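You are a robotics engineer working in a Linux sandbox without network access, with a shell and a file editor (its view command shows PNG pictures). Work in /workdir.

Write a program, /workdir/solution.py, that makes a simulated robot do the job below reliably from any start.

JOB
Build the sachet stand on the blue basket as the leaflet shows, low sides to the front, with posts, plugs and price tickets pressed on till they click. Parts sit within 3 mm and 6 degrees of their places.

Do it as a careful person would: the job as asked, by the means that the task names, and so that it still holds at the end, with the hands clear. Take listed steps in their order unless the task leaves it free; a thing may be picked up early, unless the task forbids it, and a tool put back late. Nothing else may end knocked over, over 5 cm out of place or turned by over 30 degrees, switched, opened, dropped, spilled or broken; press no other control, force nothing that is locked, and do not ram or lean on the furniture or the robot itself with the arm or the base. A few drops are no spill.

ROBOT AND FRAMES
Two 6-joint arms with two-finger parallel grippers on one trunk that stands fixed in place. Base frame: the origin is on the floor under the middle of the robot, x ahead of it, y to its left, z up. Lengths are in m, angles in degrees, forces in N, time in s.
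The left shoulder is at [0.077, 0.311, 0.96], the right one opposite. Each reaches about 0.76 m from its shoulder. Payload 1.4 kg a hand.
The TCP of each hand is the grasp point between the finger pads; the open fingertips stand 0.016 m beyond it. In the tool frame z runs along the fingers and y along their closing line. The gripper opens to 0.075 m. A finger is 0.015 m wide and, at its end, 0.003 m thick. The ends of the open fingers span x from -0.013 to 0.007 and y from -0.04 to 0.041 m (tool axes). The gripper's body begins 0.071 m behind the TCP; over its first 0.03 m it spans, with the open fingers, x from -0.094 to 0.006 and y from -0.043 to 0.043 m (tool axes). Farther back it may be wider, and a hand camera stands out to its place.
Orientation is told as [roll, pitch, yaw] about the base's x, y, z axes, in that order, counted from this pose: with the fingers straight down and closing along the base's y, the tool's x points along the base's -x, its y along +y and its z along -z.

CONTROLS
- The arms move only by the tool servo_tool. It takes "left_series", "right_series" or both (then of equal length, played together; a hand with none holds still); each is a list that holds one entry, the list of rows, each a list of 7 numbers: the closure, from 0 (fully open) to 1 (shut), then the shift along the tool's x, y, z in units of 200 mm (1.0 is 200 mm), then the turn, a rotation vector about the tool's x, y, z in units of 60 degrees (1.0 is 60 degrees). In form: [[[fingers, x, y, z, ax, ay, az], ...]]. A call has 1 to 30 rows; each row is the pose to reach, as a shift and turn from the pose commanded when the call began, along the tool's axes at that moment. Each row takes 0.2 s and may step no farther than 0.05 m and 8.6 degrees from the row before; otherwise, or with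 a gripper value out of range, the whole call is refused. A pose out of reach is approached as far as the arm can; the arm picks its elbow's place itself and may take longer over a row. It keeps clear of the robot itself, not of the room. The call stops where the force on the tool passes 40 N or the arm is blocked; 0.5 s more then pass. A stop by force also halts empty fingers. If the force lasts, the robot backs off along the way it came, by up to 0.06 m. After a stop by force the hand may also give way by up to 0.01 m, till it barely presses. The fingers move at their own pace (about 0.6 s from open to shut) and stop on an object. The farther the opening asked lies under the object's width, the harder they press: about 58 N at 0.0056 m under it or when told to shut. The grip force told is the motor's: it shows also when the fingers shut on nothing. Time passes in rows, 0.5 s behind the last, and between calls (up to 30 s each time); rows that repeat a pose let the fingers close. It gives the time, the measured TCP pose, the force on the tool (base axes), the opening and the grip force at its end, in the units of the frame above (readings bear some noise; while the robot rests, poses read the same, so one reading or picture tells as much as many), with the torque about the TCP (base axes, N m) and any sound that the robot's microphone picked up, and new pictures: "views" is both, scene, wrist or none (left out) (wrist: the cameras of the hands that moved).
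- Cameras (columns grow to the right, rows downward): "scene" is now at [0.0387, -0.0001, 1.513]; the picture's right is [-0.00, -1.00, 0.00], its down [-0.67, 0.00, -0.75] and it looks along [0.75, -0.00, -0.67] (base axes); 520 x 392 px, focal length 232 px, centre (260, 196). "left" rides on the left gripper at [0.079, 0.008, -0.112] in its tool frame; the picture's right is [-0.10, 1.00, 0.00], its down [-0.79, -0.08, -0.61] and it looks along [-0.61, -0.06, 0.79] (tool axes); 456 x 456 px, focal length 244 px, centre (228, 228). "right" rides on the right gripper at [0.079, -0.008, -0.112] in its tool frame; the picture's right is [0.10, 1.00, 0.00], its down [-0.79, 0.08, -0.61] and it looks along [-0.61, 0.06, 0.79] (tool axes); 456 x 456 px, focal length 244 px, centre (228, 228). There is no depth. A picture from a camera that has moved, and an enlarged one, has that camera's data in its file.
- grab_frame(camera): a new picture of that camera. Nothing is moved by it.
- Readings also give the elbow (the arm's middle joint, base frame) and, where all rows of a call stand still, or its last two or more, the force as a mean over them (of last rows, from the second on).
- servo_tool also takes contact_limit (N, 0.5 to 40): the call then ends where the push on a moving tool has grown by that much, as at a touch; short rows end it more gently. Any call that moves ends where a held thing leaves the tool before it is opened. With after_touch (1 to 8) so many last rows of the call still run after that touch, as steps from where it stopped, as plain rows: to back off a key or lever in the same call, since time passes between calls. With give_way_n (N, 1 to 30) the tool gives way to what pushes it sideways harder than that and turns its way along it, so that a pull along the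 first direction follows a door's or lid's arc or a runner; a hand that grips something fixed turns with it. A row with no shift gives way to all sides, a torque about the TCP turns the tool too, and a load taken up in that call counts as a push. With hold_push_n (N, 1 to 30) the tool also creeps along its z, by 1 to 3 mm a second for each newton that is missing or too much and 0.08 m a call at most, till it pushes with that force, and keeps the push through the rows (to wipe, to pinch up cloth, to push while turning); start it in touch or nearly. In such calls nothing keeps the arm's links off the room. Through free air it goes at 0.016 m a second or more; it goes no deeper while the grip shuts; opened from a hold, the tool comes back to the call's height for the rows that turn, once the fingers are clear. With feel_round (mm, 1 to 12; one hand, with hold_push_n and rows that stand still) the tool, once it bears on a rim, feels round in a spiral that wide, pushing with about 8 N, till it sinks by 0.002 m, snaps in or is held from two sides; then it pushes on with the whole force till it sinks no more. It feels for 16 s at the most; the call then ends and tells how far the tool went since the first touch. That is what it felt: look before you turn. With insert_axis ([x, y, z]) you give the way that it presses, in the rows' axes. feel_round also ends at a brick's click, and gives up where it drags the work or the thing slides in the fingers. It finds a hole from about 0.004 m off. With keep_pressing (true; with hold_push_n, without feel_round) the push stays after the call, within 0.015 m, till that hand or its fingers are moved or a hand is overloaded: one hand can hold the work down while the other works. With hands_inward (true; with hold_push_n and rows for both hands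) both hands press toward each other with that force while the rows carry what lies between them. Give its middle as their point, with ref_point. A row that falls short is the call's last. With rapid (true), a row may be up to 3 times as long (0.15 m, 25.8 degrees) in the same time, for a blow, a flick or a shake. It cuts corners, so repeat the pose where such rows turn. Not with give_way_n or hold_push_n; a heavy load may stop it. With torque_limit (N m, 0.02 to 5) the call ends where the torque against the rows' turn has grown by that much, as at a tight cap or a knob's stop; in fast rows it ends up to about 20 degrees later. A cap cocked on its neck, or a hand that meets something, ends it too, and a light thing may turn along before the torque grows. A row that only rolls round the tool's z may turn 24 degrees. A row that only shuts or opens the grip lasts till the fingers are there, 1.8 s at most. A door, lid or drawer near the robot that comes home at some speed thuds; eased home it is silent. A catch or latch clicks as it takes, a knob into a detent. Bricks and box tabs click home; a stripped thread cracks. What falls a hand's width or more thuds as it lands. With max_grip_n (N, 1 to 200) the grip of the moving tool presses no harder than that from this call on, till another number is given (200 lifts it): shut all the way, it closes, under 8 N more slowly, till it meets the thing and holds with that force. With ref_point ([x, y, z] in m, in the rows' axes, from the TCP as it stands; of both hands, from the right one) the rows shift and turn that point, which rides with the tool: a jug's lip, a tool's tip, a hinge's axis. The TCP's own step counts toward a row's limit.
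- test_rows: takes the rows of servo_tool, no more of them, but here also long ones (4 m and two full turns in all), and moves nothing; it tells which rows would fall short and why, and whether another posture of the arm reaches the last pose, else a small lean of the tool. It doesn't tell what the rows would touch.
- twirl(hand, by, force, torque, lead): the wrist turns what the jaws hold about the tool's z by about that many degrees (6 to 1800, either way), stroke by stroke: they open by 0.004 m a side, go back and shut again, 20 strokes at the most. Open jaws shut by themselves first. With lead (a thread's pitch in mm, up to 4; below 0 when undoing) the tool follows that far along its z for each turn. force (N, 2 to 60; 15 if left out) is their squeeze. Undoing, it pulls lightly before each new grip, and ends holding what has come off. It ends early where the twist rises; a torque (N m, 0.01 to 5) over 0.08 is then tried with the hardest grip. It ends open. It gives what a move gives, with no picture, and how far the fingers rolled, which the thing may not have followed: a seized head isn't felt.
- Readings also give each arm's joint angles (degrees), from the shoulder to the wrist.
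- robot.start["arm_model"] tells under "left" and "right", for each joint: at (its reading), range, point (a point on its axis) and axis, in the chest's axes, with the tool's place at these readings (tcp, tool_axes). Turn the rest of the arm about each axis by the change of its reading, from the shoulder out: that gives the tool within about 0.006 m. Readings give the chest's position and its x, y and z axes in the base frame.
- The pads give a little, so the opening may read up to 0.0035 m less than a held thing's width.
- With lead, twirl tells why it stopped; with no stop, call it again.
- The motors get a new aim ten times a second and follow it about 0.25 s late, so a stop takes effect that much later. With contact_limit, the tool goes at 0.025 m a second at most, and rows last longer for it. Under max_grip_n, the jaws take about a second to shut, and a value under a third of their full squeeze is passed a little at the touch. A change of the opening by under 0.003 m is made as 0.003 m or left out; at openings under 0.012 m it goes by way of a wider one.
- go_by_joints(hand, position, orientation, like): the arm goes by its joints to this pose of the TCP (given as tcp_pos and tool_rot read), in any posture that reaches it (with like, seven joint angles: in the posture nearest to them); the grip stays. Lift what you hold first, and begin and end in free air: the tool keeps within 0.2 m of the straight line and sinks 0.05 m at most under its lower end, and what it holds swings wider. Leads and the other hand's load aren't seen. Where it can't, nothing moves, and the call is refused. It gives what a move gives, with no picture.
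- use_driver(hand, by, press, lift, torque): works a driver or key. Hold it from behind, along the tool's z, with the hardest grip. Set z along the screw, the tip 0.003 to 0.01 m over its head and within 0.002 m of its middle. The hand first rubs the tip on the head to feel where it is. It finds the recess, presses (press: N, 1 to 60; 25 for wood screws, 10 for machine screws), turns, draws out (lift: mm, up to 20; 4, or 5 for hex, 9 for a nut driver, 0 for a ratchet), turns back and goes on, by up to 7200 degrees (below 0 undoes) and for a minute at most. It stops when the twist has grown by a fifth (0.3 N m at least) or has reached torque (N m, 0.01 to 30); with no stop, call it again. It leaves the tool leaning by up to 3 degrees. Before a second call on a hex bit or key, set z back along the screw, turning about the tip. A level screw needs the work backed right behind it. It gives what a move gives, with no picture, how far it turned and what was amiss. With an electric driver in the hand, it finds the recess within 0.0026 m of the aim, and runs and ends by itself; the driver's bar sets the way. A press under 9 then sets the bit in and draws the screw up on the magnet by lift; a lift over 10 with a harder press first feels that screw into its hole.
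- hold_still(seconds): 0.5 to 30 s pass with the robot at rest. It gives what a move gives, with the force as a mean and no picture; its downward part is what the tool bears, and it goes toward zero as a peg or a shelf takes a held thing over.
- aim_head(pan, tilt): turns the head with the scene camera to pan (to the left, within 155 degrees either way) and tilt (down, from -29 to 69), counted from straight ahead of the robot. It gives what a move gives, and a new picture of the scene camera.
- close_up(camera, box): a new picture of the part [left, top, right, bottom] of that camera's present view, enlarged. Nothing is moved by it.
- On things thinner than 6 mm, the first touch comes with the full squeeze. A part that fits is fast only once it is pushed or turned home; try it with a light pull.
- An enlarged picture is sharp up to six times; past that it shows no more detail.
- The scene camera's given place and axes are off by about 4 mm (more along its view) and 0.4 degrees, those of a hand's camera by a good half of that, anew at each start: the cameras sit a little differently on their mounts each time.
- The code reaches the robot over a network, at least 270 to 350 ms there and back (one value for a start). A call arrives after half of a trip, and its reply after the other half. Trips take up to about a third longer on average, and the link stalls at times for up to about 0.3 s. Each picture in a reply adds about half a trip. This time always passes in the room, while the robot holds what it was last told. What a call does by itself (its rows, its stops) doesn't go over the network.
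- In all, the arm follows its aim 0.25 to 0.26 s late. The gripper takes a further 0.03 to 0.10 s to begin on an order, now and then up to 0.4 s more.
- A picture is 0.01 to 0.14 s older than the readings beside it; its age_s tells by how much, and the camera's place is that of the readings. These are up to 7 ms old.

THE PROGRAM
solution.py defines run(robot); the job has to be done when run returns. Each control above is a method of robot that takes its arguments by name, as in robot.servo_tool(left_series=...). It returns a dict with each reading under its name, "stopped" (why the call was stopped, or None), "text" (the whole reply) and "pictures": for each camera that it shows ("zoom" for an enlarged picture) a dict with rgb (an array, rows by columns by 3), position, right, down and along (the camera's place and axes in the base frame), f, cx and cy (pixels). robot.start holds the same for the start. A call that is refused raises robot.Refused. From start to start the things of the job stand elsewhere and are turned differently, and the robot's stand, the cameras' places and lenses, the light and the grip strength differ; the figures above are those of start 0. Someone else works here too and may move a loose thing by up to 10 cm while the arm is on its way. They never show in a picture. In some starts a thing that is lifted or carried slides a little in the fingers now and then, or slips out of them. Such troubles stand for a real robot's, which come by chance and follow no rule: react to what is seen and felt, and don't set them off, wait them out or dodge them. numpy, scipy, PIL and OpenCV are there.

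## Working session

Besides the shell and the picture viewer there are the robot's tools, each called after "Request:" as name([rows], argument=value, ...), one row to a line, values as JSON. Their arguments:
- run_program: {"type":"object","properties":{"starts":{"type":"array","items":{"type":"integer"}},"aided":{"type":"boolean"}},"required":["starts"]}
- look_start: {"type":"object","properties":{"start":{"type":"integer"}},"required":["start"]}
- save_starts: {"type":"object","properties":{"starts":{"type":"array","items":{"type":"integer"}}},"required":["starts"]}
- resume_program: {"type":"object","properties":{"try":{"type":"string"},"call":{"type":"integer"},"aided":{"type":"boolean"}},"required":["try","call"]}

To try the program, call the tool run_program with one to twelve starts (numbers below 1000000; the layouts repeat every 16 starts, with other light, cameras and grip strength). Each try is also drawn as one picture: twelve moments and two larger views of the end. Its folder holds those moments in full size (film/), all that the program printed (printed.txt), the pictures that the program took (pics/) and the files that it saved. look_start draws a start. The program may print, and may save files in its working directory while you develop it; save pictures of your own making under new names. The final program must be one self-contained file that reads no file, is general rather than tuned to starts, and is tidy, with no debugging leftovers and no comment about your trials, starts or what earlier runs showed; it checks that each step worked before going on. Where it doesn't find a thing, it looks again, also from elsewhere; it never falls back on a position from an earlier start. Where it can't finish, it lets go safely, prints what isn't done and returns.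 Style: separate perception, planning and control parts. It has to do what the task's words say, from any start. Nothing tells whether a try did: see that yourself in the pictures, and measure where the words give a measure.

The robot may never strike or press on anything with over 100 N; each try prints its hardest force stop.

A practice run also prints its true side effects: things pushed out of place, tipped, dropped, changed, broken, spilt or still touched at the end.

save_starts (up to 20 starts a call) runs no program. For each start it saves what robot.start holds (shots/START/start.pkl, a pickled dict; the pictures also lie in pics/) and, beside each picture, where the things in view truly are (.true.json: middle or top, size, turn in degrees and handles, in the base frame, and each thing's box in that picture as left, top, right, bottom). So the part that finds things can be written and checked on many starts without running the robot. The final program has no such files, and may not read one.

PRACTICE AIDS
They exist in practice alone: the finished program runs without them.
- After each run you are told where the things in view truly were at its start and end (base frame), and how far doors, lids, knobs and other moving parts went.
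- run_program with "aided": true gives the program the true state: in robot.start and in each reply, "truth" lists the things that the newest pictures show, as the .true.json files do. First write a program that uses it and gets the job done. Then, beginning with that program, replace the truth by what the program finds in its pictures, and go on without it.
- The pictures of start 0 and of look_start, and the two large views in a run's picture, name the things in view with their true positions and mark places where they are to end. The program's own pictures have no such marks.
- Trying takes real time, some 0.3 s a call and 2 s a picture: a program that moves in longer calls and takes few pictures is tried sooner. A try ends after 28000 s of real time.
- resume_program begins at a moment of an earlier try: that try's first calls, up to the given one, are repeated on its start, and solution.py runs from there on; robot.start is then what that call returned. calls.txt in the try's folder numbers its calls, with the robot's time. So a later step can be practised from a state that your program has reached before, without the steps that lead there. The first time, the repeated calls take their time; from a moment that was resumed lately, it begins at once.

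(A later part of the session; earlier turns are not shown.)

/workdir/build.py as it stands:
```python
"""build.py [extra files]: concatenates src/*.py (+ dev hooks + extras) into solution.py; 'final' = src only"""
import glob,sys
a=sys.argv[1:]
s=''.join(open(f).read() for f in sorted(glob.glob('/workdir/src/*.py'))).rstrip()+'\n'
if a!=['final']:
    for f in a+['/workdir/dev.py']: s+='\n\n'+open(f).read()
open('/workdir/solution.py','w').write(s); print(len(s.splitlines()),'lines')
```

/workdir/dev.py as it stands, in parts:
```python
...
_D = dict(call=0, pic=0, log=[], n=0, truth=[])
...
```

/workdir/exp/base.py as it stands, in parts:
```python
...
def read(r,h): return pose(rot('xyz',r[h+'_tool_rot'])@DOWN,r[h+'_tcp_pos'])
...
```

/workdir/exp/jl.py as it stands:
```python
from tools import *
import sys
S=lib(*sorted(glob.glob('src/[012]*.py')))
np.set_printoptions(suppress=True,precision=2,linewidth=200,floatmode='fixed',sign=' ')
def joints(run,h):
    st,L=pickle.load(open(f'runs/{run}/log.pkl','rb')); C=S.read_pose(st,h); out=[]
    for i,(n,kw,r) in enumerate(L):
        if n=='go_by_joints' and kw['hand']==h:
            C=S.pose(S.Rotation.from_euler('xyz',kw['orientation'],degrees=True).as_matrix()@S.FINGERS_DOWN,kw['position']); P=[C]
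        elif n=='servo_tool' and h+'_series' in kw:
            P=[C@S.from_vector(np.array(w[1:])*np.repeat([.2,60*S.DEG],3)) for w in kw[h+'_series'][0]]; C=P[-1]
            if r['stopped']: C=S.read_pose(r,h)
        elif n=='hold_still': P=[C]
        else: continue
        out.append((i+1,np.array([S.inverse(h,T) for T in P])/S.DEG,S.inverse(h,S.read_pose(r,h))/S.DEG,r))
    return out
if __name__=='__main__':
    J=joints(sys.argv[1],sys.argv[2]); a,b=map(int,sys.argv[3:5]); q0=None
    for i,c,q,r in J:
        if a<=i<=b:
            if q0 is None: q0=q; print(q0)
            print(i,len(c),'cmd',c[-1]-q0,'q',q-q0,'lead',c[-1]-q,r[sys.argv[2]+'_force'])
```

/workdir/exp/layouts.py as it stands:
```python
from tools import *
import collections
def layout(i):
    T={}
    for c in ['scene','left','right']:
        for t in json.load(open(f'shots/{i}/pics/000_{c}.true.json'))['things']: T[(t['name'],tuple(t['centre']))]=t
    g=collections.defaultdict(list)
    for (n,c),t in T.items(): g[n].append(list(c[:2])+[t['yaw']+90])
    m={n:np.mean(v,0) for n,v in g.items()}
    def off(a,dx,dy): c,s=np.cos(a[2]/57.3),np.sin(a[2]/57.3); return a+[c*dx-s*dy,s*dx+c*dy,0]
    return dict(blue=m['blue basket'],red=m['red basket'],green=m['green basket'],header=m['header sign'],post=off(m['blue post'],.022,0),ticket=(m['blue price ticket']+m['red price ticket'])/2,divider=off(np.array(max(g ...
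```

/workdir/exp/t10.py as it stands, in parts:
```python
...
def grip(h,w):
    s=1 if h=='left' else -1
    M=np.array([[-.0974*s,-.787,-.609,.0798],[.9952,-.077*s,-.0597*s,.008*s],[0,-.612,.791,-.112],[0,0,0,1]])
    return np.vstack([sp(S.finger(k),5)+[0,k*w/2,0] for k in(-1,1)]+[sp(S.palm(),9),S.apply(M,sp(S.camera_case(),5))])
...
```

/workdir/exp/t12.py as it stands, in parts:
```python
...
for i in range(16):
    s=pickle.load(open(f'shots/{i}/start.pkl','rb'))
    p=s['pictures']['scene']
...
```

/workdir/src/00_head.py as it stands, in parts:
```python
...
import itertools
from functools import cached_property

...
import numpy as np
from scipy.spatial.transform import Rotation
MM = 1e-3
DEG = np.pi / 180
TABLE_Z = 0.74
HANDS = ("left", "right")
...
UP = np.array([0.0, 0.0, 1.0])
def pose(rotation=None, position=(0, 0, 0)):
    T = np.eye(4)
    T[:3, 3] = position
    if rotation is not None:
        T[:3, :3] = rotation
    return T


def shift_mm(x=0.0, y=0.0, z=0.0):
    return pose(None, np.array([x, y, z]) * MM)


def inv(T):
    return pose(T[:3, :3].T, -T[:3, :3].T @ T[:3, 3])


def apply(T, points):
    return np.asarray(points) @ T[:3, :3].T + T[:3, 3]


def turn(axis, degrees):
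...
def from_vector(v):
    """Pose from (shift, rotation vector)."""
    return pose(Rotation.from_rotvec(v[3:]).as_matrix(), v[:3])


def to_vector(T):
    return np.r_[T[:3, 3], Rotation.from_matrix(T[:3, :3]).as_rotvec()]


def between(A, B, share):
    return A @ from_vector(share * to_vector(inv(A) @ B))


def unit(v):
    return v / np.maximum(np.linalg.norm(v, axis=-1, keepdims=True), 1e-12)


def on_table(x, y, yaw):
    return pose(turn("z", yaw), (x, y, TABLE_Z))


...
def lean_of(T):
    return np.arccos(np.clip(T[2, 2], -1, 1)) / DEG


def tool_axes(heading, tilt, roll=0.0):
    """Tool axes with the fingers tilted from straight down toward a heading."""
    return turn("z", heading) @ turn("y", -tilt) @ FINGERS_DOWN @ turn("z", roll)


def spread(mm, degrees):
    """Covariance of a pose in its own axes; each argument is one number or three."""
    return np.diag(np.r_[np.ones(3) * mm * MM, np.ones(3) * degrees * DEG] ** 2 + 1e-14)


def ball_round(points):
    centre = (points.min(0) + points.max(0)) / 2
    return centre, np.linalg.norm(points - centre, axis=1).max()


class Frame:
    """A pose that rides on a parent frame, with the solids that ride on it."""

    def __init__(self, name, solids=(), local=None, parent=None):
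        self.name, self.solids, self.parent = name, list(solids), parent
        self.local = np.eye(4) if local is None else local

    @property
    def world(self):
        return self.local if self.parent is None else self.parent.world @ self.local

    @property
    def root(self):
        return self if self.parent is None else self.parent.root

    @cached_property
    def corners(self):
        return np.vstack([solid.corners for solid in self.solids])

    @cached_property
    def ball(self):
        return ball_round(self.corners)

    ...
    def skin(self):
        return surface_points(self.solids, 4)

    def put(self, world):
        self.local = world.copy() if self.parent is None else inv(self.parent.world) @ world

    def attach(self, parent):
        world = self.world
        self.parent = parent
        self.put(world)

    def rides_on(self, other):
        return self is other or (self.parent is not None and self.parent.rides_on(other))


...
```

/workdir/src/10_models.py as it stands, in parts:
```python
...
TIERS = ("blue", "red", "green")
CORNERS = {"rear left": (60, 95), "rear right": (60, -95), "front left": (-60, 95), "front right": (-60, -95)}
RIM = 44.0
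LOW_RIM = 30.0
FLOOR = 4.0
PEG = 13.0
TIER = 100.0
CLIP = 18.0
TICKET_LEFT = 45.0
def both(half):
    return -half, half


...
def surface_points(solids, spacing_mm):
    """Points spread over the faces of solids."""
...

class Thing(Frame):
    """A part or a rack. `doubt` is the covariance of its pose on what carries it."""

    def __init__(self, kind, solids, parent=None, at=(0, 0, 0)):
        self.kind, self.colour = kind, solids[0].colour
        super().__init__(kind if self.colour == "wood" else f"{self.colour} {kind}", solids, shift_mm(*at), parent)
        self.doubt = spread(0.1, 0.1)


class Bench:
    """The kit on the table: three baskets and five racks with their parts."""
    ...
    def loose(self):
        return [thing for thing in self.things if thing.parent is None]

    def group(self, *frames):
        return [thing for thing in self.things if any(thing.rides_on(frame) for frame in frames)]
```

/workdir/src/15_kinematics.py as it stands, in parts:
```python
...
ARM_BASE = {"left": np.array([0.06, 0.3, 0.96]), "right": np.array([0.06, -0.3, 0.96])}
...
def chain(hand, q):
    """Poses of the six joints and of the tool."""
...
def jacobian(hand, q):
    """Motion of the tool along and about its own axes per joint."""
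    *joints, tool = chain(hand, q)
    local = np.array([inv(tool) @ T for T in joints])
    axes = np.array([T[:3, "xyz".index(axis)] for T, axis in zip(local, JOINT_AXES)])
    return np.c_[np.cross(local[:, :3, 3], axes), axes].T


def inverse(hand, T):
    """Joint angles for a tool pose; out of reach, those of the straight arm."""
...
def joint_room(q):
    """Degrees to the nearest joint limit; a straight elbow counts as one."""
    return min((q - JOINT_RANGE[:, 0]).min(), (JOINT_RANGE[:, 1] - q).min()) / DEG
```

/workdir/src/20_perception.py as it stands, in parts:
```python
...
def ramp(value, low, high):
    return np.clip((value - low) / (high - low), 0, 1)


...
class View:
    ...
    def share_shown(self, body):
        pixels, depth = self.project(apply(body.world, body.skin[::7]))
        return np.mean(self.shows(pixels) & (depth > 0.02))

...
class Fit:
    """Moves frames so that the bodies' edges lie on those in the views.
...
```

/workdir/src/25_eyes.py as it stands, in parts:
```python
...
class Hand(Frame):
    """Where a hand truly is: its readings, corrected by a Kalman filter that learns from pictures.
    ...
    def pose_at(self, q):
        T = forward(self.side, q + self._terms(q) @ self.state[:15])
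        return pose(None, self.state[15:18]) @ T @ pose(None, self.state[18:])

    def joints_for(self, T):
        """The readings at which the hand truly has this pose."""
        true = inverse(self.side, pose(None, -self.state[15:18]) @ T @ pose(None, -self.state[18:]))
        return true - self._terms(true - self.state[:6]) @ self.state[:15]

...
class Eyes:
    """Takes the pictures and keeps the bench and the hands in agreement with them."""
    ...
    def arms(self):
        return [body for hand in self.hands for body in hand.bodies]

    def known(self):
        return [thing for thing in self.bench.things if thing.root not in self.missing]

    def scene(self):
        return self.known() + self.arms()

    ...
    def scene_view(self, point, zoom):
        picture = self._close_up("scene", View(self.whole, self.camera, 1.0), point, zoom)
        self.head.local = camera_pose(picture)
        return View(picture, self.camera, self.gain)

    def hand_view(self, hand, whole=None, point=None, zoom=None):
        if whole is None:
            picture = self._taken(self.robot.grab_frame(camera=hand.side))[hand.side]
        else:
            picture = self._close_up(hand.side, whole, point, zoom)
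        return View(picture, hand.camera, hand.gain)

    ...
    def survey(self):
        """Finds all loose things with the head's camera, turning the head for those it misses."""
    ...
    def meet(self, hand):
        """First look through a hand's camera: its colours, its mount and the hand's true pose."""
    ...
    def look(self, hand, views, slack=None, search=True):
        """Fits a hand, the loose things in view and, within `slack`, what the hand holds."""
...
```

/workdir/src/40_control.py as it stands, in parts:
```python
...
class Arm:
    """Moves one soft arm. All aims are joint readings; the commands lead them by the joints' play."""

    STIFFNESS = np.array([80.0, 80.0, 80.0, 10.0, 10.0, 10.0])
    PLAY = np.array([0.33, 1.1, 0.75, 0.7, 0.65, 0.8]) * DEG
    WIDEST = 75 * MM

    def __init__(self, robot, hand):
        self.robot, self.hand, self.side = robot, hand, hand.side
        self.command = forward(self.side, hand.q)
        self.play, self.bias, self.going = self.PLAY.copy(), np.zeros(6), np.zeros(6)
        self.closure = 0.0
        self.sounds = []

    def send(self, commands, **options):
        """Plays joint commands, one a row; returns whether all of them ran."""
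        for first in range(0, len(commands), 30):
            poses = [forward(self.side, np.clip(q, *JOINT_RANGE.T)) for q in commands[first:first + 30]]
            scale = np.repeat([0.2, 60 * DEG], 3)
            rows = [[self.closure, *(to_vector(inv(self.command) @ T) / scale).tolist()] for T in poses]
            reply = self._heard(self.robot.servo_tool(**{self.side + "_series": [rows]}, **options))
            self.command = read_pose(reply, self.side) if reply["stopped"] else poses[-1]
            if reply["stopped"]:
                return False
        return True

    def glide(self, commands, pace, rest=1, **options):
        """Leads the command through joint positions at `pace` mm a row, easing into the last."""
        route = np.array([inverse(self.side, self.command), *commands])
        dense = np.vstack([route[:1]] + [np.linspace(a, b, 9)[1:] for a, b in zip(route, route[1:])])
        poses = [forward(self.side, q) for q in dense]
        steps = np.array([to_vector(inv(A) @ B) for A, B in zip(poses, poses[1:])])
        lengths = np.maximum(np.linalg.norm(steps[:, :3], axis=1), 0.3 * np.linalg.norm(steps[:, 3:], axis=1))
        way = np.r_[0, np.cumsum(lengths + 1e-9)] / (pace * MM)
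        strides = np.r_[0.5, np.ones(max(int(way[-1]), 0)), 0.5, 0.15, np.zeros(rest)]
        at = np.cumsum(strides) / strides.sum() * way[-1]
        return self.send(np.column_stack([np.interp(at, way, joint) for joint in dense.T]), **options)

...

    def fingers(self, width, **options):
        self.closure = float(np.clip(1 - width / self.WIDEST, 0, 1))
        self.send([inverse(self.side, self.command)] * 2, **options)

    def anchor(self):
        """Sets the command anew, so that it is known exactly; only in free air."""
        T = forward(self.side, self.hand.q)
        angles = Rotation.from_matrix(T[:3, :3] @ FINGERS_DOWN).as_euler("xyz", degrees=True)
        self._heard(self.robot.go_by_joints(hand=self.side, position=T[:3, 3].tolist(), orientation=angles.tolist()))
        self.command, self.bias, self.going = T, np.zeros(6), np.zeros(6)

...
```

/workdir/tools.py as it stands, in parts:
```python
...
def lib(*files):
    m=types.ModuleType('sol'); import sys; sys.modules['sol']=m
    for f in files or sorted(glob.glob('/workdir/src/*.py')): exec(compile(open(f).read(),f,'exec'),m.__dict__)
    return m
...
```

Request:
run_program(starts=[0,3], aided=true)

```text
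start 0: the program ran to its end; ended at 83 s after 30 calls; force stops 0; side effects: none; picture: runs/009_start0/film.png
truly, at the start (base frame, m): blue basket middle [0.635, -0.045, 0.762], turned -97.0 degrees; red basket middle [0.733, 0.218, 0.762], turned -117.0 degrees; basket divider middle [0.526, -0.256, 0.774], turned -94.0 degrees; green basket middle [0.692, -0.35, 0.762], turned -92.0 degrees; basket divider middle [0.523, -0.296, 0.774], turned -94.0 degrees; header sign middle [0.769, -0.043, 0.781], turned -90.0 degrees; blue price ticket middle [0.491, -0.106, 0.769], turned -96.0 degrees; blue post middle [0.488, 0.304, 0.788], turned -87.0 degrees; blue post middle [0.49, 0.264, 0.788], turned -87.0 degrees; blue post middle [0.492, 0.224, 0.788], turned -87.0 degrees; blue post middle [0.494, 0.184, 0.788], turned -87.0 degrees; red price ticket middle [0.503, 0.01, 0.769], turned -96.0 degrees; red post middle [0.532, 0.306, 0.788], turned -87.0 degrees; red post middle [0.534, 0.266, 0.788], turned -87.0 degrees; red post middle [0.536, 0.226, 0.788], turned -87.0 degrees; red post middle [0.538, 0.186, 0.788], turned -87.0 degrees
truly, at the end (base frame, m): blue basket middle [0.635, -0.045, 0.762], turned -97.0 degrees; red basket middle [0.733, 0.218, 0.762], turned -117.0 degrees; basket divider middle [0.526, -0.256, 0.774], turned -94.0 degrees; green basket middle [0.692, -0.35, 0.762], turned -92.0 degrees; basket divider middle [0.523, -0.296, 0.774], turned -94.0 degrees; header sign middle [0.769, -0.043, 0.781], turned -90.0 degrees; blue price ticket middle [0.491, -0.106, 0.769], turned -96.0 degrees; blue post middle [0.488, 0.304, 0.788], turned -87.0 degrees; blue post middle [0.49, 0.264, 0.788], turned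 -87.0 degrees; blue post middle [0.492, 0.224, 0.788], turned -87.0 degrees; blue post middle [0.494, 0.184, 0.788], turned -87.0 degrees; red price ticket middle [0.503, 0.01, 0.769], turned -96.0 degrees; red post middle [0.532, 0.306, 0.788], turned -87.0 degrees; red post middle [0.534, 0.266, 0.788], turned -87.0 degrees; red post middle [0.536, 0.226, 0.788], turned -87.0 degrees; red post middle [0.538, 0.186, 0.788], turned -87.0 degrees

start 3: the program ran to its end; ended at 130 s after 37 calls; force stops 0; side effects: none; picture: runs/009_start3/film.png
truly, at the start (base frame, m): blue basket middle [0.593, -0.05, 0.762], turned -83.0 degrees; basket divider middle [0.479, -0.209, 0.774], turned -89.0 degrees; red basket middle [0.685, 0.211, 0.762], turned -81.0 degrees; basket divider middle [0.48, -0.249, 0.774], turned -89.0 degrees; green basket middle [0.651, -0.351, 0.762], turned -84.0 degrees; basket divider middle [0.48, -0.289, 0.774], turned -89.0 degrees; header sign middle [0.759, -0.108, 0.781], turned -84.0 degrees; blue price ticket middle [0.466, -0.133, 0.769], turned -89.0 degrees; blue post middle [0.435, 0.239, 0.788], turned -66.0 degrees; blue post middle [0.451, 0.203, 0.788], turned -66.0 degrees; blue post middle [0.468, 0.166, 0.788], turned -66.0 degrees; blue post middle [0.484, 0.13, 0.788], turned -66.0 degrees; red price ticket middle [0.463, -0.017, 0.769], turned -89.0 degrees; red post middle [0.476, 0.257, 0.788], turned -66.0 degrees; red post middle [0.492, 0.221, 0.788], turned -66.0 degrees; red post middle [0.508, 0.184, 0.788], turned -66.0 degrees
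truly, at the end (base frame, m): blue basket middle [0.593, -0.05, 0.762], turned -83.0 degrees; basket divider middle [0.479, -0.209, 0.774], turned -89.0 degrees; red basket middle [0.746, 0.266, 0.762], turned -81.0 degrees; basket divider middle [0.48, -0.249, 0.774], turned -89.0 degrees; green basket middle [0.651, -0.351, 0.762], turned -84.0 degrees; basket divider middle [0.48, -0.289, 0.774], turned -89.0 degrees; header sign middle [0.759, -0.108, 0.781], turned -84.0 degrees; blue price ticket middle [0.466, -0.133, 0.769], turned -89.0 degrees; blue post middle [0.435, 0.239, 0.788], turned -66.0 degrees; blue post middle [0.451, 0.203, 0.788], turned -66.0 degrees; blue post middle [0.468, 0.166, 0.788], turned -66.0 degrees; blue post middle [0.484, 0.13, 0.788], turned -66.0 degrees; red price ticket middle [0.463, -0.017, 0.769], turned -89.0 degrees; red post middle [0.476, 0.257, 0.788], turned -66.0 degrees; red post middle [0.492, 0.221, 0.788], turned -66.0 degrees; red post middle [0.508, 0.184, 0.788], turned -66.0 degrees
```

```bash
cd /workdir && cut -c1-130 runs/009_start0/printed.txt;  cut -c1-50 runs/009_start3/printed.txt
```

```text
far   [ 0.6 -0.8  1.2] [ 0.03 -0.2  -0.07] lead [0.06 0.05 0.1  0.05 0.03 0.1 ] [ 2.5 -1.1 -0.1]
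again [-0.8  0.7 -3.4] [-0.07  0.5   0.15] lead [ 0.03 -0.33  0.17 -0.14  0.02 -0.03] [-0.2  0.5 -2.5]
small [-0.81  0.38 -0.22] [ 0.12  0.24 -0.17] lead [-0.05 -0.17  0.14 -0.35 -0.18  0.14] [ 2.4 -1.2 -0.4]
small [-1.24  0.72 -0.61] [-0.06  0.12  0.2 ] lead [-0.01 -0.03 -0.2  -0.15 -0.02 -0.12] [-0.2  0.1 -0.4]
small [ 0.36 -0.57  1.34] [ 0.06 -0.09 -0.05] lead [ 0.02 -0.05  0.14 -0.32 -0.09  0.05] [-0.4  0.9 -0.5]
down5 [1.46 0.03 2.94] [-0.04 -0.49 -0.06] lead [-0.02  0.16  0.11 -0.06 -0.01  0.  ] [-2.8  0.7  0.6]
dow16 [-1.04  0.43 -1.86] [-0.14  0.01 -0.05] lead [ 0.04 -0.05 -0.46  0.21  0.09  0.09] [-3.4  1.7  0.1]
up    [-2.94  1.73 -7.16] [-0.24  0.81 -0.05] lead [-0.04 -0.49 -0.59 -0.02  0.06  0.1 ] [-0.3  0.6 -0.7]
far   [ 1.  -1.  -2.4] [-0.15 -0.2  -0.17] lead [ 0.09 -0.49  0.15  0.28  0.13  0.25] [-1.1  1.  -0.3]
again [-0.7  0.9 -2.4] [0.08 0.5  0.06] lead [ 0.03 -0.73  0.41 -0.25  0.04  0.1 ] [ 2.  -0.8 -1.7]
small [1.84 0.24 8.56] [-0.06 -0.72  0.15] lead [-0.04 -0.1   0.72 -0.31 -0.01  0.03] [ 0.8  0.  -0.4]
small [-0.2   1.19 -0.76] [ 0.06  0.19 -0.09] lead [-0.12 -0.39  0.51 -0.38 -0.11  0.08] [-4.6  0.4 -0.7]
small [-1.64 -0.12  0.08] [0.1  0.23 0.11] lead [ 0.   -0.08  0.1  -0.42 -0.06 -0.02] [ 4.6 -1.7  0.2]
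down5 [-1.24 -1.82 -0.32] [0.16 0.13 0.22] lead [ 0.17 -0.21  0.28 -0.48 -0.04 -0.09] [-0.5 -0.2 -0.9]
dow16 [-0.44  0.08  1.58] [-0.18 -0.37  0.04] lead [ 0.02  0.35 -0.73  0.49  0.14  0.07] [ 4.2 -3.   0.9]
up    [-2.14 -0.02 -4.02] [-0.1   0.23  0.11] lead [ 0.1   0.05 -1.    0.47  0.18 -0.03] [ 6.8 -2.9 -1.7]
far   [-1.9  0.1 -4.1] [-0.17  0.3   0.15] lead [ 0.09 -0.39 -0.27  0.06  0.17  0.  ] [-1.1  0.7 -1.8]
again [1.  0.6 2.6] [ 0.1 -0.3  0. ] lead [-0.04 -0.16 -0.19  0.06  0.01 -0.12] [-2.3  0.9 -1.5]
small [-1.2  -0.69  0.68] [ 0.09 -0.01 -0.02] lead [ 0.1   0.03 -0.48  0.08  0.03  0.01] [-7.2  2.  -0.5]
small [0.37 0.14 1.66] [-0.15 -0.03 -0.04] lead [ 0.07 -0.02 -0.08 -0.27  0.21  0.02] [ 2.1 -0.6  0.6]
small [ 0.84 -0.87 -0.5 ] [ 0.24 -0.22  0.01] lead [ 0.06 -0.18 -0.27  0.32 -0.09 -0.05] [ 3.8 -1.6  0. ]
down5 [2.24 0.63 2.7 ] [-0.03 -0.12 -0.06] lead [-0.09 -0.21  0.52 -0.43 -0.04 -0.09] [-2.1  0.9 -0.8]
dow16 [ 0.74 -0.27  2.4 ] [ 0.04 -0.02  0.01] lead [ 0.05 -0.03  0.21 -0.4  -0.02 -0.05] [ 2.3 -0.3 -0.8]
up    [-0.76  0.83 -0.1 ] [ 0.14  0.18 -0.21] lead [-0.09 -0.   -0.36 -0.04 -0.24  0.09] [ 3.6 -1.1 -0.1]
Traceback (most recent call last):
  File "solution.py", line 1125, in run
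    try: _job(_Rec(robot))
         ~~~~^^^^^^^^^^^^^
  File "solution.py", line 1074, in run
    a.bias+=go(T,prof,2,'far  ')
            ~~^^^^^^^^^^^^^^^^^^
  File "solution.py", line 1065, in go
    a.send(cs); m=to_vector(inv(T)@h.world)
    ~~~~~~^^^^
  File "solution.py", line 975, in send
    reply = self._heard(self.robot.servo_tool(**{self.side + "_series": [rows]}, **options))
                        ~~~~~~~~~~~~~~~~~~~~~^^^^^^^^^^^^^^^^^^^^^^^^^^^^^^^^^^^^^^^^^^^^^^
  File "solution.py", line 1090, in f
    r = getattr(s._r, name)(**kw); _D['call'] += 1
Refused: row 2 steps farther than a row can; nothing moved

calls 29 pics 0 real 58 s cpu 1                                                                                                   
far   [-1.2  2.1 -0.3] [-0.23  0.2  -0.15] lead [-
again [ 0.  -0.8 -0.6] [0.23 0.2  0.15] lead [-0.1
small [-0.61 -0.22 -0.92] [ 0.05  0.14 -0.03] lead
small [1.56 0.02 0.39] [ 0.   -0.38  0.05] lead [-
small [-0.54 -1.47 -2.96] [0.1  0.21 0.1 ] lead [ 
down5 [0.96 0.63 2.54] [-0.2  -0.39 -0.35] lead [-
dow16 [ 1.96 -1.57  2.74] [ 0.1  -0.59 -0.13] lead
up    [-0.04 -0.57 -1.76] [-0.1   0.11 -0.13] lead
far   [-0.3 -0.   2.2] [-0.17 -0.1  -0.11] lead [-
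again [ 0.4  0.2 -1.8] [ 0.08 -0.    0.06] lead [-
small [0.74 0.04 2.86] [ 0.04 -0.42  0.16] lead [-
small [-1.4   0.29 -3.86] [-0.16  0.49 -0.03] lead
small [-0.94  0.38 -3.62] [ 0.07  0.53 -0.12] lead
down5 [ 1.36 -2.22  3.98] [ 0.27 -0.37 -0.13] lead
dow16 [ 0.16 -1.22 -2.12] [ 0.05 -0.07 -0.07] lead
up    [ 0.86 -2.22  0.78] [ 0.2  -0.37  0.1 ] lead
far   [ 1.4 -1.   0.4] [ 0.1  -0.1  -0.22] lead [-
again [ 2.  -0.3  3.3] [ 0.2  -0.3   0.22] lead [-
small [-2.3   2.11 -2.52] [-0.11  0.49 -0.25] lead
small [-0.13 -0.56 -0.04] [-0.02 -0.03 -0.11] lead
small [-0.96  0.13  0.4 ] [-0.16 -0.22  0.01] lead
down5 [ 1.14 -0.17  0.7 ] [-0.13 -0.02  0.16] lead
dow16 [-0.26 -0.67  1.3 ] [-0.03 -0.02 -0.06] lead
up    [ 1.04 -0.37  0.8 ] [ 0.11 -0.22  0.09] lead
far   [ 1.  -0.2  5. ] [-0.12 -0.6   0.05] lead [-
again [-0.1  1.1 -4.6] [-0.03  0.8   0.11] lead [-
small [ 0.31 -0.44  2.24] [ 0.11 -0.4   0.13] lead
small [-2.6  -0.8  -0.36] [ 0.07 -0.08 -0.07] lead
small [-0.66 -0.8   0.33] [ 0.2   0.13 -0.07] lead
down5 [-0.66  0.4  -5.47] [ 0.18  0.53 -0.02] lead
dow16 [ 0.74  0.8  -1.67] [-0.22  0.23 -0.01] lead
up    [-0.96 -0.   -2.67] [ 0.18  0.13 -0.01] lead
calls 37 pics 0 real 88 s cpu 1                   
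```

```bash
cd /workdir
python3 - <<'E'
s=open('/workdir/src/40_control.py').read()
a=s.index('    def glide'); b=s.index('    def fingers')
s=s[:a]+'''    def glide(self, commands, pace, **options):
        """Leads the command through joint positions at `pace` degrees a row, easing into the last."""
        route = np.array([self.aim, *commands])
        way = np.r_[0, np.cumsum(np.abs(np.diff(route, axis=0)) @ self.LEVERS + 1e-9)] / DEG
        strides = [0.0]
        while sum(strides) < way[-1]:
            strides.append(min(pace, 0.12 + 1.7 * strides[-1]))
        at = np.cumsum(strides[::-1]) / sum(strides) * way[-1]
        return self.send(np.column_stack([np.interp(at, way, joint) for joint in route.T]), **options)

    def follow(self, route, pace=3.5):
        """Moves through joint readings, taking up each joint's play as it turns round."""
        commands, q = [], self.hand.q
        lead = np.clip(self.aim - q - self.sag(q), -2.5 * self.PLAY, 2.5 * self.PLAY)
        for goal in route:
            way = np.sign(goal - q)
            lead = lead + way * np.maximum(self.PLAY - way * lead, 0) * ramp(np.abs(goal - q), 0, self.NUDGE)
            commands += [q + lead + self.sag(q), goal + lead + self.sag(goal)]
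            q = goal
        return self.glide(commands, pace)

    def line(self, T, pace=1.0):
        """Moves the hand straight to a true pose."""
        start = self.hand.world
        count = 1 + int(np.linalg.norm(T[:3, 3] - start[:3, 3]) / (15 * MM))
        return self.follow([self.hand.joints_for(between(start, T, k / count)) for k in range(1, count + 1)], pace)

    def shift(self, mm, pace=1.0):
        return self.line(shift_mm(*mm) @ self.hand.world, pace)

    def settle(self, T, points, within):
        """Creeps to a true pose till `points` (in the hand's axes) are `within` mm of their places."""
        for _ in range(7):
            miss = (apply(T, points) - apply(self.hand.world, points)) / MM
            twist = to_vector(inv(T) @ self.hand.world)[3:]
            if np.hypot(*miss.T[:2]).max() < within and abs(miss[:, 2].mean()) < 1.3 and np.abs(twist).max() < DEG:
                return True
            goal = T @ from_vector(np.r_[0, 0, 0, np.clip(twist, -0.15 * DEG, 0.15 * DEG)])
            goal[:3, 3] += (apply(T, points) - apply(goal, points)).mean(0)
            self.line(goal, 0.7)
        return False

    def sag(self, q):
        """The lead that bears the arm and its load."""
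        return self.DROOP + self.yielding(q, self.load[0] * UP, self.load[1])

    def yielding(self, q, force, point):
        """How far the joints give under a force at a point given in the hand's axes."""
        push = self.hand.pose_at(q)[:3, :3].T @ force
        return jacobian(self.side, q).T @ np.r_[push, np.cross(point, push)] / self.STIFFNESS

    def bear(self, T, force, point):
        """Pushes with a force through a point, on something that keeps the hand at the true pose T."""
        q = self.hand.joints_for(T)
        way = np.sign(np.round((self.hand.joints_for(pose(None, 3 * MM * unit(force)) @ T) - q) / self.NUDGE))
        return self.glide([q + self.sag(q) + self.PLAY * way + self.yielding(q, force, point)], 1.5)

    def relax(self):
        """Takes all push off the hand where it stands."""
        self.glide([self.hand.q + self.sag(self.hand.q)], 3.0)

'''+s[b:]
s=s.replace('''    PLAY = np.array([0.33, 1.1, 0.75, 0.7, 0.65, 0.8]) * DEG
''','''    PLAY = np.array([0.28, 1.05, 0.38, 0.33, 0.55, 0.55]) * DEG
    DROOP = np.array([0.0, -0.12, -0.1, 0.0, 0.0, 0.0]) * DEG
    NUDGE = np.array([0.08, 0.12, 0.15, 0.2, 0.25, 0.25]) * DEG
    LEVERS = np.array([1.0, 1.0, 0.7, 0.35, 0.3, 0.3])
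''')
s=s.replace('''        self.play, self.bias, self.going = self.PLAY.copy(), np.zeros(6), np.zeros(6)
''','''        self.load = (0.0, np.zeros(3))
''')
s=s.replace('''    def send(''','''    @property
    def aim(self):
        return inverse(self.side, self.command)

    def send(''')
s=s.replace("self.send([inverse(self.side, self.command)] * 2, **options)","self.send([self.aim] * 2, **options)")
s=s.replace("self.command, self.bias, self.going = T, np.zeros(6), np.zeros(6)","self.command = T")
open('/workdir/src/40_control.py','w').write(s)
s=open('/workdir/src/00_head.py').read()
s=s.replace(', cKDTree','').replace('from functools','from collections import namedtuple\nfrom functools')
s=s.replace("return surface_points(self.solids, 4)","return surface_points(self.solids, 4 if self.ball[1] < 0.08 else 9)")
open('/workdir/src/00_head.py','w').write(s)
s=open('/workdir/src/20_perception.py').read()
s=s.replace('body.skin[::7]','body.skin[::3]')
open('/workdir/src/20_perception.py','w').write(s)
s=open('/workdir/src/10_models.py').read()
s=s.replace('''class Thing(Frame):''','''# How each kind of part is handled: the width where it is held and the opening that goes round it,
# how far the fingers reach down it, how deep it goes in, where it goes in (all mm), its weight
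# (N), whether it clicks, and the turn (degrees) after which it looks the same.
Kind = namedtuple("Kind", "width opening overlap depth feet weight clicks symmetry")
KINDS = {
    "basket": Kind(3, 20, 28, 12, list(CORNERS.values()), 0.8, False, 360),
    "post": Kind(18, 32, 42, PEG, [(0, 0)], 0.1, True, 10),
    "plug": Kind(22, 36, 17, PEG, [(0, 0)], 0.1, True, 10),
    "ticket": Kind(38, 51, 15, CLIP, [(0, -19), (0, 19)], 0.1, True, 360),
    "divider": Kind(3, 20, 22, 26, [(-57, 0), (57, 0)], 0.2, False, 180),
    "header": Kind(16, 28, 22, PEG, [(0, -95), (0, 95)], 0.4, False, 360),
}


class Thing(Frame):''')
open('/workdir/src/10_models.py','w').write(s)
E
cat > src/30_planning.py <<'E'
# ======================================================================================
# Planning
# ======================================================================================

Plan = namedtuple("Plan", "cost hand grasp source_turn seat_turn")


def pinch(point, heading, tilt, beyond):
    """Tool pose on a part, with `point` of the part between the pads, `beyond` mm past the TCP."""
    return pose(tool_axes(heading, tilt), np.array(point) * MM) @ shift_mm(0, 0, -beyond)


def grasps(kind):
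    """Ways to hold a kind of part, each with a cost."""
    for tilt in range(20, 73, 4):
        cost = (tilt / 40) ** 2
        if kind == "post":
            yield cost, pinch((0, 0, 55), 0, tilt, 4)
        elif kind == "plug":
            yield cost, pinch((0, 0, 25), 0, tilt, 10)
        elif kind == "ticket":
            yield cost, pinch((0, 0, 30.5), 0, tilt, 9)
        elif kind == "divider":
            yield cost, pinch((0, 0, 44), 0, tilt, 5)
        elif kind == "basket":
            for x, y in itertools.product((0, -15, -30), both(95)):
                yield cost - x / 15, pinch((x, y, 35), 0, tilt, 5)
        else:
            for end, heading in itertools.product(both(1), range(20, 71, 10)):
                yield cost, pinch((0, 95 * end, 54), -heading * end, tilt, 10)


def clearance(points, bodies, far=0.04):
    """Distance of each point from the table and the bodies, up to `far`."""
    distance = np.minimum(points[:, 2] - TABLE_Z, far)
    centre, radius = ball_round(points)
    for body in bodies:
        T = inv(body.world)
        if np.linalg.norm(apply(T, centre) - body.ball[0]) < radius + body.ball[1] + far:
            local = apply(T, points)
            near = np.all((local > body.corners.min(0) - far) & (local < body.corners.max(0) + far), axis=1)
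            if near.any():
                distance[near] = np.min([distance[near]] + [s.distance(local[near]) for s in body.solids], axis=0)
    return distance


class Sweep:
    """A hand at some opening, with what it carries, as points that have to keep clear of bodies."""

    def __init__(self, hand, opening, obstacles, carried=()):
        self.hand, self.obstacles = hand, obstacles
        jaws = [np.vstack([jaw.skin, jaw.corners[:4] + (0, 0, 3.7 * MM)]) + (0, k * opening / 2, 0)
                for jaw, k in zip(hand.fingers, both(1))]
        rest = [apply(inv(hand.world) @ body.world, body.skin) for body in (hand, hand.camera, *carried)]
        self.points = np.vstack(jaws + rest)
        self.margins = np.minimum(3 * MM + 0.08 * np.linalg.norm(self.points, axis=1), 12 * MM)

    def room(self, T):
        """The least clearance at a tool pose, as a share of the margin wished for."""
        return (clearance(apply(T, self.points), self.obstacles) / self.margins).min()

    def room_along(self, route, floor):
        """The least room on a route of joint positions; gives up once it is under `floor`."""
        least = np.inf
        for a, b in zip(route, route[1:]):
            for q in np.linspace(a, b, 2 + int(np.abs(b - a).max() / (2.5 * DEG)))[1:]:
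                links = [apply(T, link.skin[::4]) for link, T in zip(self.hand.links, chain(self.hand.side, q)[2:4])]
                least = min(least, self.room(self.hand.pose_at(q)),
                            clearance(np.vstack(links), self.obstacles).min() / (15 * MM))
                if least <= floor:
                    return least
        return least


def strain(hand, T):
    """Cost of a posture: it grows near the joints' limits and as the wrist turns aside."""
    q = hand.joints_for(T)
    room = joint_room(q)
    return np.inf if room < 12 else (max(50 - room, 0) / 16) ** 2 + (q[4] / (40 * DEG)) ** 2


def best_turn(sweep, place, grasp, kind):
    """Cost and turn of the best among a part's like-looking turns for the hand to be at a place."""
    turns = [pose(turn("z", angle)) for angle in range(0, 360, kind.symmetry)]
    best = (np.inf, turns[0])
    for cost, k in sorted((strain(sweep.hand, place @ S @ grasp), k) for k, S in enumerate(turns)):
        if cost >= best[0]:
            break
        T = place @ turns[k] @ grasp
        above = shift_mm(0, 0, 35) @ T
        room = min(sweep.room(T), sweep.room(above))
        if room > 0.15 and joint_room(sweep.hand.joints_for(above)) > 8:
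            best = min(best, (cost + 8 * max(1.2 - room, 0) ** 2, turns[k]), key=lambda option: option[0])
    return best


def plan_move(part, seat, hands, things):
    """The best hand and grasp for taking a part to a seat, or None."""
    kind, plans = KINDS[part.kind], []
    for hand in hands:
        sweep = Sweep(hand, kind.opening * MM, [thing for thing in things if not thing.rides_on(part)])
        on_part = Sweep(hand, kind.opening * MM, [part])
        for cost, grasp in grasps(part.kind):
            if all(cost < plan.cost for plan in plans) and on_part.room(part.world @ grasp) > 0.3:
                taking, source_turn = best_turn(sweep, part.world, grasp, kind)
                if taking < np.inf:
                    putting, seat_turn = best_turn(sweep, seat, grasp, kind)
                    plans.append(Plan(cost + taking + putting, hand, grasp, source_turn, seat_turn))
    return min((plan for plan in plans if plan.cost < np.inf), key=lambda plan: plan.cost, default=None)


def plan_route(sweep, goal):
    """Joint positions that lead a hand to a pose: straight, or over and in front of what is in the way."""
    hand, ends = sweep.hand, (sweep.hand.world, goal)

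    def aside(T, height, back):
        home = unit((ARM_BASE[hand.side] - T[:3, 3]) * (1, 1, 0))
        return hand.joints_for(pose(None, back * home + max(height - T[2, 3], 0) * UP) @ T)

    top, first, last = max(T[2, 3] for T in ends), hand.q, hand.joints_for(goal)
    routes = [[first, last]]
    for rise, *backs in itertools.product((-0.08, 0, 0.03, 0.07, 0.13, 0.2), (0, 0.06, 0.15), (0, 0.06, 0.15)):
        vias = [aside(T, top + rise, back) for T, back in zip(ends, backs)]
        if min(map(joint_room, vias)) > 5:
            routes.append([first, *vias, last])
    routes.sort(key=lambda route: np.linalg.norm(np.diff(route, axis=0), axis=1).sum())
    enough, best = min(1.6, *(0.9 * sweep.room(T) for T in ends)), (-np.inf, routes[0])
    for route in routes:
        best = max(best, (sweep.room_along(route, best[0]), route), key=lambda option: option[0])
        if best[0] >= enough:
            break
    return best


def rest_pose(side):
    return pose(tool_axes(0, 15), (0.29, 0.45 if side == "left" else -0.45, 1.0))


def leaflet_steps():
    """The leaflet's order: kind and colour of each part, the basket that bears it and its place there."""
    for below, colour in zip((None, *TIERS), TIERS):
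        if below:
            yield "basket", colour, below, (0, 0, TIER)
        yield "ticket", colour, colour, (-60, TICKET_LEFT, LOW_RIM - CLIP)
        yield "divider", "white", colour, (0, 0, FLOOR)
        if colour != TIERS[-1]:
            for corner in ("rear right", "front right", "rear left", "front left"):
                yield "post", colour, colour, (*CORNERS[corner], RIM - PEG)
    yield "header", "yellow", TIERS[-1], (60, 0, RIM - PEG)
    for corner in ("front left", "front right"):
        yield "plug", "white", TIERS[-1], (*CORNERS[corner], RIM - PEG)


E
cat > exp/t14.py <<'E'
from layouts import *
import sys
S=lib(*sorted(glob.glob('src/[0123]*.py')))
def setup(i):
    st=pickle.load(open(f'shots/{i}/start.pkl','rb')); B=S.Bench(); L=layout(i); L['plug']=(0.465,-.40,-70)
    for t in B.loose(): t.put(S.on_table(*L[t.name.split()[0]]))
    return B,[S.Hand(s,st) for s in S.HANDS]
def desc(p,part,seat,B):
    if p is None: return 'NONE'
    k=S.KINDS[part.kind]; sw=S.Sweep(p.hand,k.opening*1e-3,[t for t in B.things if not t.rides_on(part)])
    Ts=[part.world@p.source_turn@p.grasp,seat@p.seat_turn@p.grasp]
    return '%s%d/%.0f'%(p.hand.side[0],round(180-S.lean_of(p.grasp)),p.cost)+('(%s)'%','.join('%d:%.1f'%(S.joint_room(p.hand.joints_for(T)),sw.room(T)) for T in Ts) if p.cost>9 else '')
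if __name__=='__main__':
  for i in range(16):
    B,H=setup(i); out=[]; t0=time.time()
    for kind,col,car,at in S.leaflet_steps():
        c=B.baskets[car]; seat=c.world@S.shift_mm(*at)
        ps=sorted([t for t in B.things if t.kind==kind and t.colour==col and not t.rides_on(B.stand)],key=lambda t:t.world[1,3])
        part=ps[0]; p=S.plan_move(part,seat,H,B.things); out.append(kind[:2]+':'+desc(p,part,seat,B))
        part.attach(c); part.put(seat)
    print(i,'%.0fs'%(time.time()-t0),' '.join(out),flush=True)
E
./py exp/t14.py
```

```text
0 5s ti:l36/10(38:0.5,44:0.4) di:r44/2 po:r48/2 po:r56/2 po:l60/4 po:l32/1 ba:l60/11(12:0.8,67:3.3) ti:l40/11(68:0.5,41:0.4) di:r52/2 po:r60/2 po:l60/2 po:l64/4 po:l40/1 ba:r48/2 ti:l64/12(50:0.6,62:0.4) di:r60/4 he:NONE pl:r56/8 pl:r40/5
1 5s ti:r20/6 di:r36/1 po:r52/2 po:r56/2 po:l48/2 po:l28/0 ba:l36/7 ti:r32/9(39:0.6,49:0.4) di:r40/1 po:r56/2 po:r60/2 po:l52/2 po:l36/1 ba:r48/1 ti:r36/11(64:0.5,34:0.4) di:r48/2 he:NONE pl:r40/6 pl:r40/5
2 6s ti:r36/10(68:0.5,39:0.4) di:r44/2 po:r52/2 po:r40/1 po:l56/4 po:l32/1 ba:l60/6 ti:r44/11(63:0.5,45:0.4) di:r48/3 po:r60/2 po:r52/2 po:l64/4 po:l40/1 ba:r56/3 ti:r64/12(43:0.6,55:0.4) di:r56/5 he:NONE pl:r56/8 pl:r40/5
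3 5s ti:r20/6 di:r36/1 po:r44/1 po:r40/1 po:l44/2 po:l24/0 ba:l40/1 ti:r36/10(66:0.5,53:0.4) di:r40/1 po:r52/2 po:r52/2 po:l52/2 po:l32/1 ba:r44/1 ti:r40/11(62:0.5,39:0.4) di:r48/2 he:NONE pl:r44/6 pl:r36/5
4 6s ti:r24/7 di:r36/1 po:r44/1 po:r36/1 po:r60/2 po:l28/0 ba:l60/10(13:0.8,58:3.3) ti:r44/11(62:0.5,64:0.4) di:r40/1 po:r48/2 po:r40/1 po:l56/2 po:l36/1 ba:r44/1 ti:r44/11(63:0.5,43:0.4) di:r48/2 he:r72/13(31:0.4,32:3.3) pl:r44/7 pl:r36/5
5 7s ti:r24/7 di:r36/1 po:r48/1 po:r44/1 po:r60/2 po:l28/0 ba:l44/2 ti:r32/9 di:r44/1 po:r52/2 po:r52/2 po:l52/3 po:l36/1 ba:r48/2 ti:r40/11(62:0.5,37:0.4) di:r52/2 he:l68/11(12:0.8,40:3.3) pl:r44/7 pl:r36/5
6 7s ti:r32/9(73:0.6,35:0.4) di:r44/2 po:r52/2 po:r40/1 po:l56/4 po:l32/1 ba:l48/2 ti:r40/11(69:0.5,41:0.4) di:r48/2 po:r60/2 po:r48/2 po:l60/3 po:l40/1 ba:r44/3 ti:r60/11(47:0.5,60:0.4) di:r56/3 he:NONE pl:r52/8 pl:r40/5
7 5s ti:r32/9(57:0.6,41:0.4) di:r44/2 po:r52/2 po:r48/2 po:l60/4 po:l36/1 ba:l52/3 ti:l60/12(45:0.5,51:0.4) di:r48/2 po:r56/2 po:r56/2 po:l64/4 po:l44/1 ba:r56/3 ti:l64/12(40:0.6,49:0.4) di:r56/3 he:NONE pl:r52/8 pl:r40/5
8 5s ti:r28/9 di:r40/2 po:r48/2 po:r48/1 po:l52/3 po:l28/1 ba:l44/3 ti:r36/10(63:0.5,39:0.4) di:r44/2 po:r56/2 po:r56/2 po:l56/3 po:l36/1 ba:r48/2 ti:r48/12(57:0.5,44:0.4) di:r52/4 he:NONE pl:r48/8 pl:r40/5
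9 5s ti:r28/8 di:r40/1 po:r44/1 po:r44/1 po:r60/3 po:l32/1 ba:l52/2 ti:r36/10(72:0.5,39:0.4) di:r44/2 po:r52/2 po:r52/2 po:l64/4 po:l40/1 ba:r44/1 ti:r60/12(47:0.5,53:0.4) di:r52/3 he:NONE pl:r48/8 pl:r36/5
10 5s ti:r28/8 di:r40/1 po:r48/1 po:r40/1 po:r60/3 po:l32/1 ba:l52/2 ti:r32/10(59:0.6,35:0.4) di:r44/2 po:r52/2 po:r44/1 po:l60/3 po:l40/1 ba:r44/1 ti:r44/12(58:0.5,39:0.4) di:r52/3 he:NONE pl:r48/7 pl:r36/5
11 5s ti:r24/7 di:r36/1 po:r44/1 po:r40/1 po:r60/2 po:l28/1 ba:l56/4 ti:r28/9 di:r40/2 po:r52/2 po:r48/1 po:l56/2 po:l36/1 ba:r44/1 ti:r40/11(65:0.5,36:0.4) di:r48/3 he:NONE pl:r44/7 pl:r36/5
12 6s ti:r28/8 di:r36/1 po:r40/1 po:r40/1 po:r60/3 po:l28/0 ba:l48/2 ti:r32/10(62:0.6,33:0.4) di:r44/2 po:r48/1 po:r48/1 po:l56/3 po:l36/1 ba:r44/1 ti:l48/12(55:0.5,45:0.4) di:r64/5 he:NONE pl:r48/7 pl:r36/5
13 7s ti:l36/10(58:0.5,39:0.4) di:r44/3 po:r52/2 po:r36/1 po:l60/5 po:l32/1 ba:l52/2 ti:l44/11(74:0.5,46:0.4) di:r52/3 po:r56/2 po:r44/1 po:l64/5 po:l40/1 ba:r52/2 ti:l64/11(46:0.6,59:0.4) di:r60/4 he:NONE pl:r56/9 pl:r40/5
14 5s ti:r24/7 di:r40/1 po:r52/2 po:r44/1 po:l48/2 po:l28/1 ba:l52/3 ti:r32/9 di:r44/1 po:r56/2 po:r48/1 po:l56/2 po:l36/1 ba:r48/1 ti:r40/11(61:0.5,41:0.4) di:r52/2 he:NONE pl:r44/7 pl:r40/5
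15 6s ti:r24/8 di:r36/1 po:r48/1 po:r40/1 po:l56/3 po:l32/1 ba:l56/3 ti:r32/9(60:0.6,39:0.4) di:r44/2 po:r52/2 po:r44/1 po:l60/3 po:l40/1 ba:r44/1 ti:r44/12(57:0.5,43:0.4) di:r52/3 he:NONE pl:r48/7 pl:r36/5
```

```bash
cd /workdir && cat > src/50_job.py <<'E'
# ======================================================================================
# The job
# ======================================================================================

class Trouble(Exception):
    """A step did not work."""


class Builder:
    FRESH_GRIP = spread([1.5, 0.5, 1.5], [1, 2, 1])
    CARRIED_GRIP = spread([2, 0.4, 2], [1, 4, 1])
    STILL_GRIP = spread([0.4, 0.2, 0.4], [0.3, 0.7, 0.3])

    def __init__(self, robot):
        self.bench = Bench()
        self.hands = [Hand(side, robot.start) for side in HANDS]
        self.arms = {hand: Arm(robot, hand) for hand in self.hands}
        self.eyes = Eyes(robot, self.bench, self.hands)
        self.done = 0

    def get_ready(self):
        for arm in self.arms.values():
            arm.follow([inverse(arm.side, rest_pose(arm.side))])
            arm.anchor()
        self.eyes.survey()
        for hand, side in zip(self.hands, (1, -1)):
            self.travel(hand, pose(tool_axes(-15 * side, 8), (0.42, 0.22 * side - 0.03, 0.91)))
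            self.eyes.meet(hand)

    def travel(self, hand, goal):
        for other in self.hands:
            if other is not hand and np.linalg.norm((other.world - rest_pose(other.side))[:3, 3]) > 0.05:
                self._go(other, rest_pose(other.side))
        self._go(hand, goal)

    def _go(self, hand, goal):
        carried = self.bench.group(hand)
        sweep = Sweep(hand, hand.width, [thing for thing in self.eyes.known() if thing not in carried], carried)
        room, route = plan_route(sweep, goal)
        print('  route', len(route), 'room %.2f' % room)
        self.arms[hand].follow(route[1:])

    def build(self):
        for kind, colour, bearer, at in list(leaflet_steps())[self.done:]:
            parts = [thing for thing in self.bench.things
                     if (thing.kind, thing.colour) == (kind, colour) and not thing.rides_on(self.bench.stand)]
            self.mount(min(parts, key=lambda part: part.world[1, 3]), self.bench.baskets[bearer], shift_mm(*at))
            self.done += 1

    def mount(self, part, bearer, seat):
        plan = plan_move(part, bearer.world @ seat, self.hands, self.eyes.known())
        if plan is None:
            print('no plan')
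            return
        print(plan.hand.side, 'tilt', 180 - lean_of(plan.grasp))
        part.local = part.local @ plan.source_turn
        self.pick(plan.hand, part, plan.grasp)
        self.place(plan.hand, part, bearer, seat @ plan.seat_turn)

    def pick(self, hand, part, grasp):
        arm, kind, eyes = self.arms[hand], KINDS[part.kind], self.eyes
        arm.fingers(kind.opening * MM)
        above = shift_mm(0, 0, kind.overlap + 8)
        self.travel(hand, shift_mm(0, 0, 20) @ above @ part.world @ grasp)
        eyes.look(hand, [eyes.hand_view(hand)])
        arm.settle(above @ part.world @ grasp, np.zeros((1, 3)), 2.0)
        arm.line(shift_mm(0, 0, 5) @ part.world @ grasp)
        eyes.look(hand, [eyes.hand_view(hand)], search=False)
        arm.settle(part.world @ grasp, np.zeros((1, 3)), 0.9)
        arm.fingers(0)
        print('  width', hand.width)
        hand.grip.local = np.eye(4)
        part.attach(hand.grip)
        part.local[1, 3] -= (part.local @ grasp)[1, 3]
        eyes.look(hand, [eyes.hand_view(hand)], self.FRESH_GRIP, search=False)
        arm.load = (kind.weight, part.local[:3, 3])
        start = hand.world
        for rise in (8, kind.depth + 4, kind.depth + 30):
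            arm.line(shift_mm(0, 0, rise) @ start)
        eyes.look(hand, self.close_views(hand, part), self.CARRIED_GRIP)

    def close_views(self, hand, part):
        whole = self.eyes.hand_view(hand)
        centre = apply(part.world, (0, 0, 15 * MM))
        if part.ball[1] > 0.05:
            return [whole, self.eyes.scene_view(centre, 5)]
        return [whole, self.eyes.hand_view(hand, whole, centre, 3), self.eyes.scene_view(centre, 6)]

    def place(self, hand, part, bearer, seat):
        arm, kind, eyes = self.arms[hand], KINDS[part.kind], self.eyes
        feet = np.array([(x, y, 0) for x, y in kind.feet]) * MM

        def held():
            return inv(hand.world) @ part.world

        def at(height):
            return bearer.world @ seat @ shift_mm(0, 0, height) @ inv(held())

        def say(tag):
            v = to_vector(inv(bearer.world @ seat) @ part.world)
            print('  ', tag, seat[:3, :3] @ v[:3] / MM, seat[:3, :3] @ v[3:] / DEG, arm.force, hand.width, _D['call'])
            return v[2] / MM

        self.travel(hand, at(kind.depth + 25))
        eyes.look(hand, [eyes.hand_view(hand)], self.CARRIED_GRIP)
        arm.line(at(kind.depth + 8)); say('8')
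        eyes.look(hand, self.close_views(hand, part), self.FRESH_GRIP, search=False); say('seen')
        arm.settle(at(kind.depth + 3), apply(held(), feet), 0.7 if part.ball[1] < 0.1 else 1.2); say('settled')
        arm.shift((0, 0, -8), 0.5); h = say('in')
        arm.shift((0, 0, -h), 0.7); h = say('home')
        if kind.clicks:
            eyes.look(hand, [eyes.hand_view(hand)], self.STILL_GRIP, search=False); say('seen')
            T = hand.world
            for force in range(4, 30, 4):
                T[2, 3] = hand.world[2, 3]
                ok = arm.bear(T, -force * UP, held()[:3, 3]); h = say('press %d' % force)
                if not ok or 'click' in _D['last']['text']:
                    print({k: v for k, v in _D['last'].items() if not k.startswith(('left', 'right', 'text', 'truth'))})
                    break
        arm.relax(); say('relaxed')
        arm.fingers(kind.opening * MM); say('open')
        arm.load = (0.0, np.zeros(3))
        part.attach(bearer)
        part.local = seat.copy()
        arm.shift((0, 0, kind.overlap + 10))
        views = self.close_views(hand, part)
        eyes.look(hand, views)
        Fit(views, self.bench.group(self.bench.stand), eyes.scene(), {hand: spread(1, .3), self.bench.stand: eyes.SETTLING, part: spread([1, 1, 5], 3)}).run(); say('RESULT')
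        part.local = seat.copy()
        arm.shift((0, 0, 15))


def run(robot):
    builder = Builder(robot)
    builder.get_ready()
    builder.build()
E
cat >> dev.py <<'E'
if 'Builder' in globals():
    _mount0 = Builder.mount
    def _mount(s, part, *a, **k):
        print('=== step', s.done, part.name, 'call', _D['call'], 'time', _D['last']['time'])
        if s.done >= _LAST: raise Trouble('dev stop')
        return _mount0(s, part, *a, **k)
    Builder.mount = _mount
    _settle0 = Arm.settle
    def _settle(s, T, *a, **k):
        c = _D['call']; r = _settle0(s, T, *a, **k); m = to_vector(inv(T) @ s.hand.world)
        print('   settle', r, _D['call'] - c, T[:3, :3] @ m[:3] / MM, m[3:] / DEG); return r
    Arm.settle = _settle
E
echo "_LAST=4" > exp/opt.py; ./py build.py exp/opt.py
```

```text
1433 lines
```

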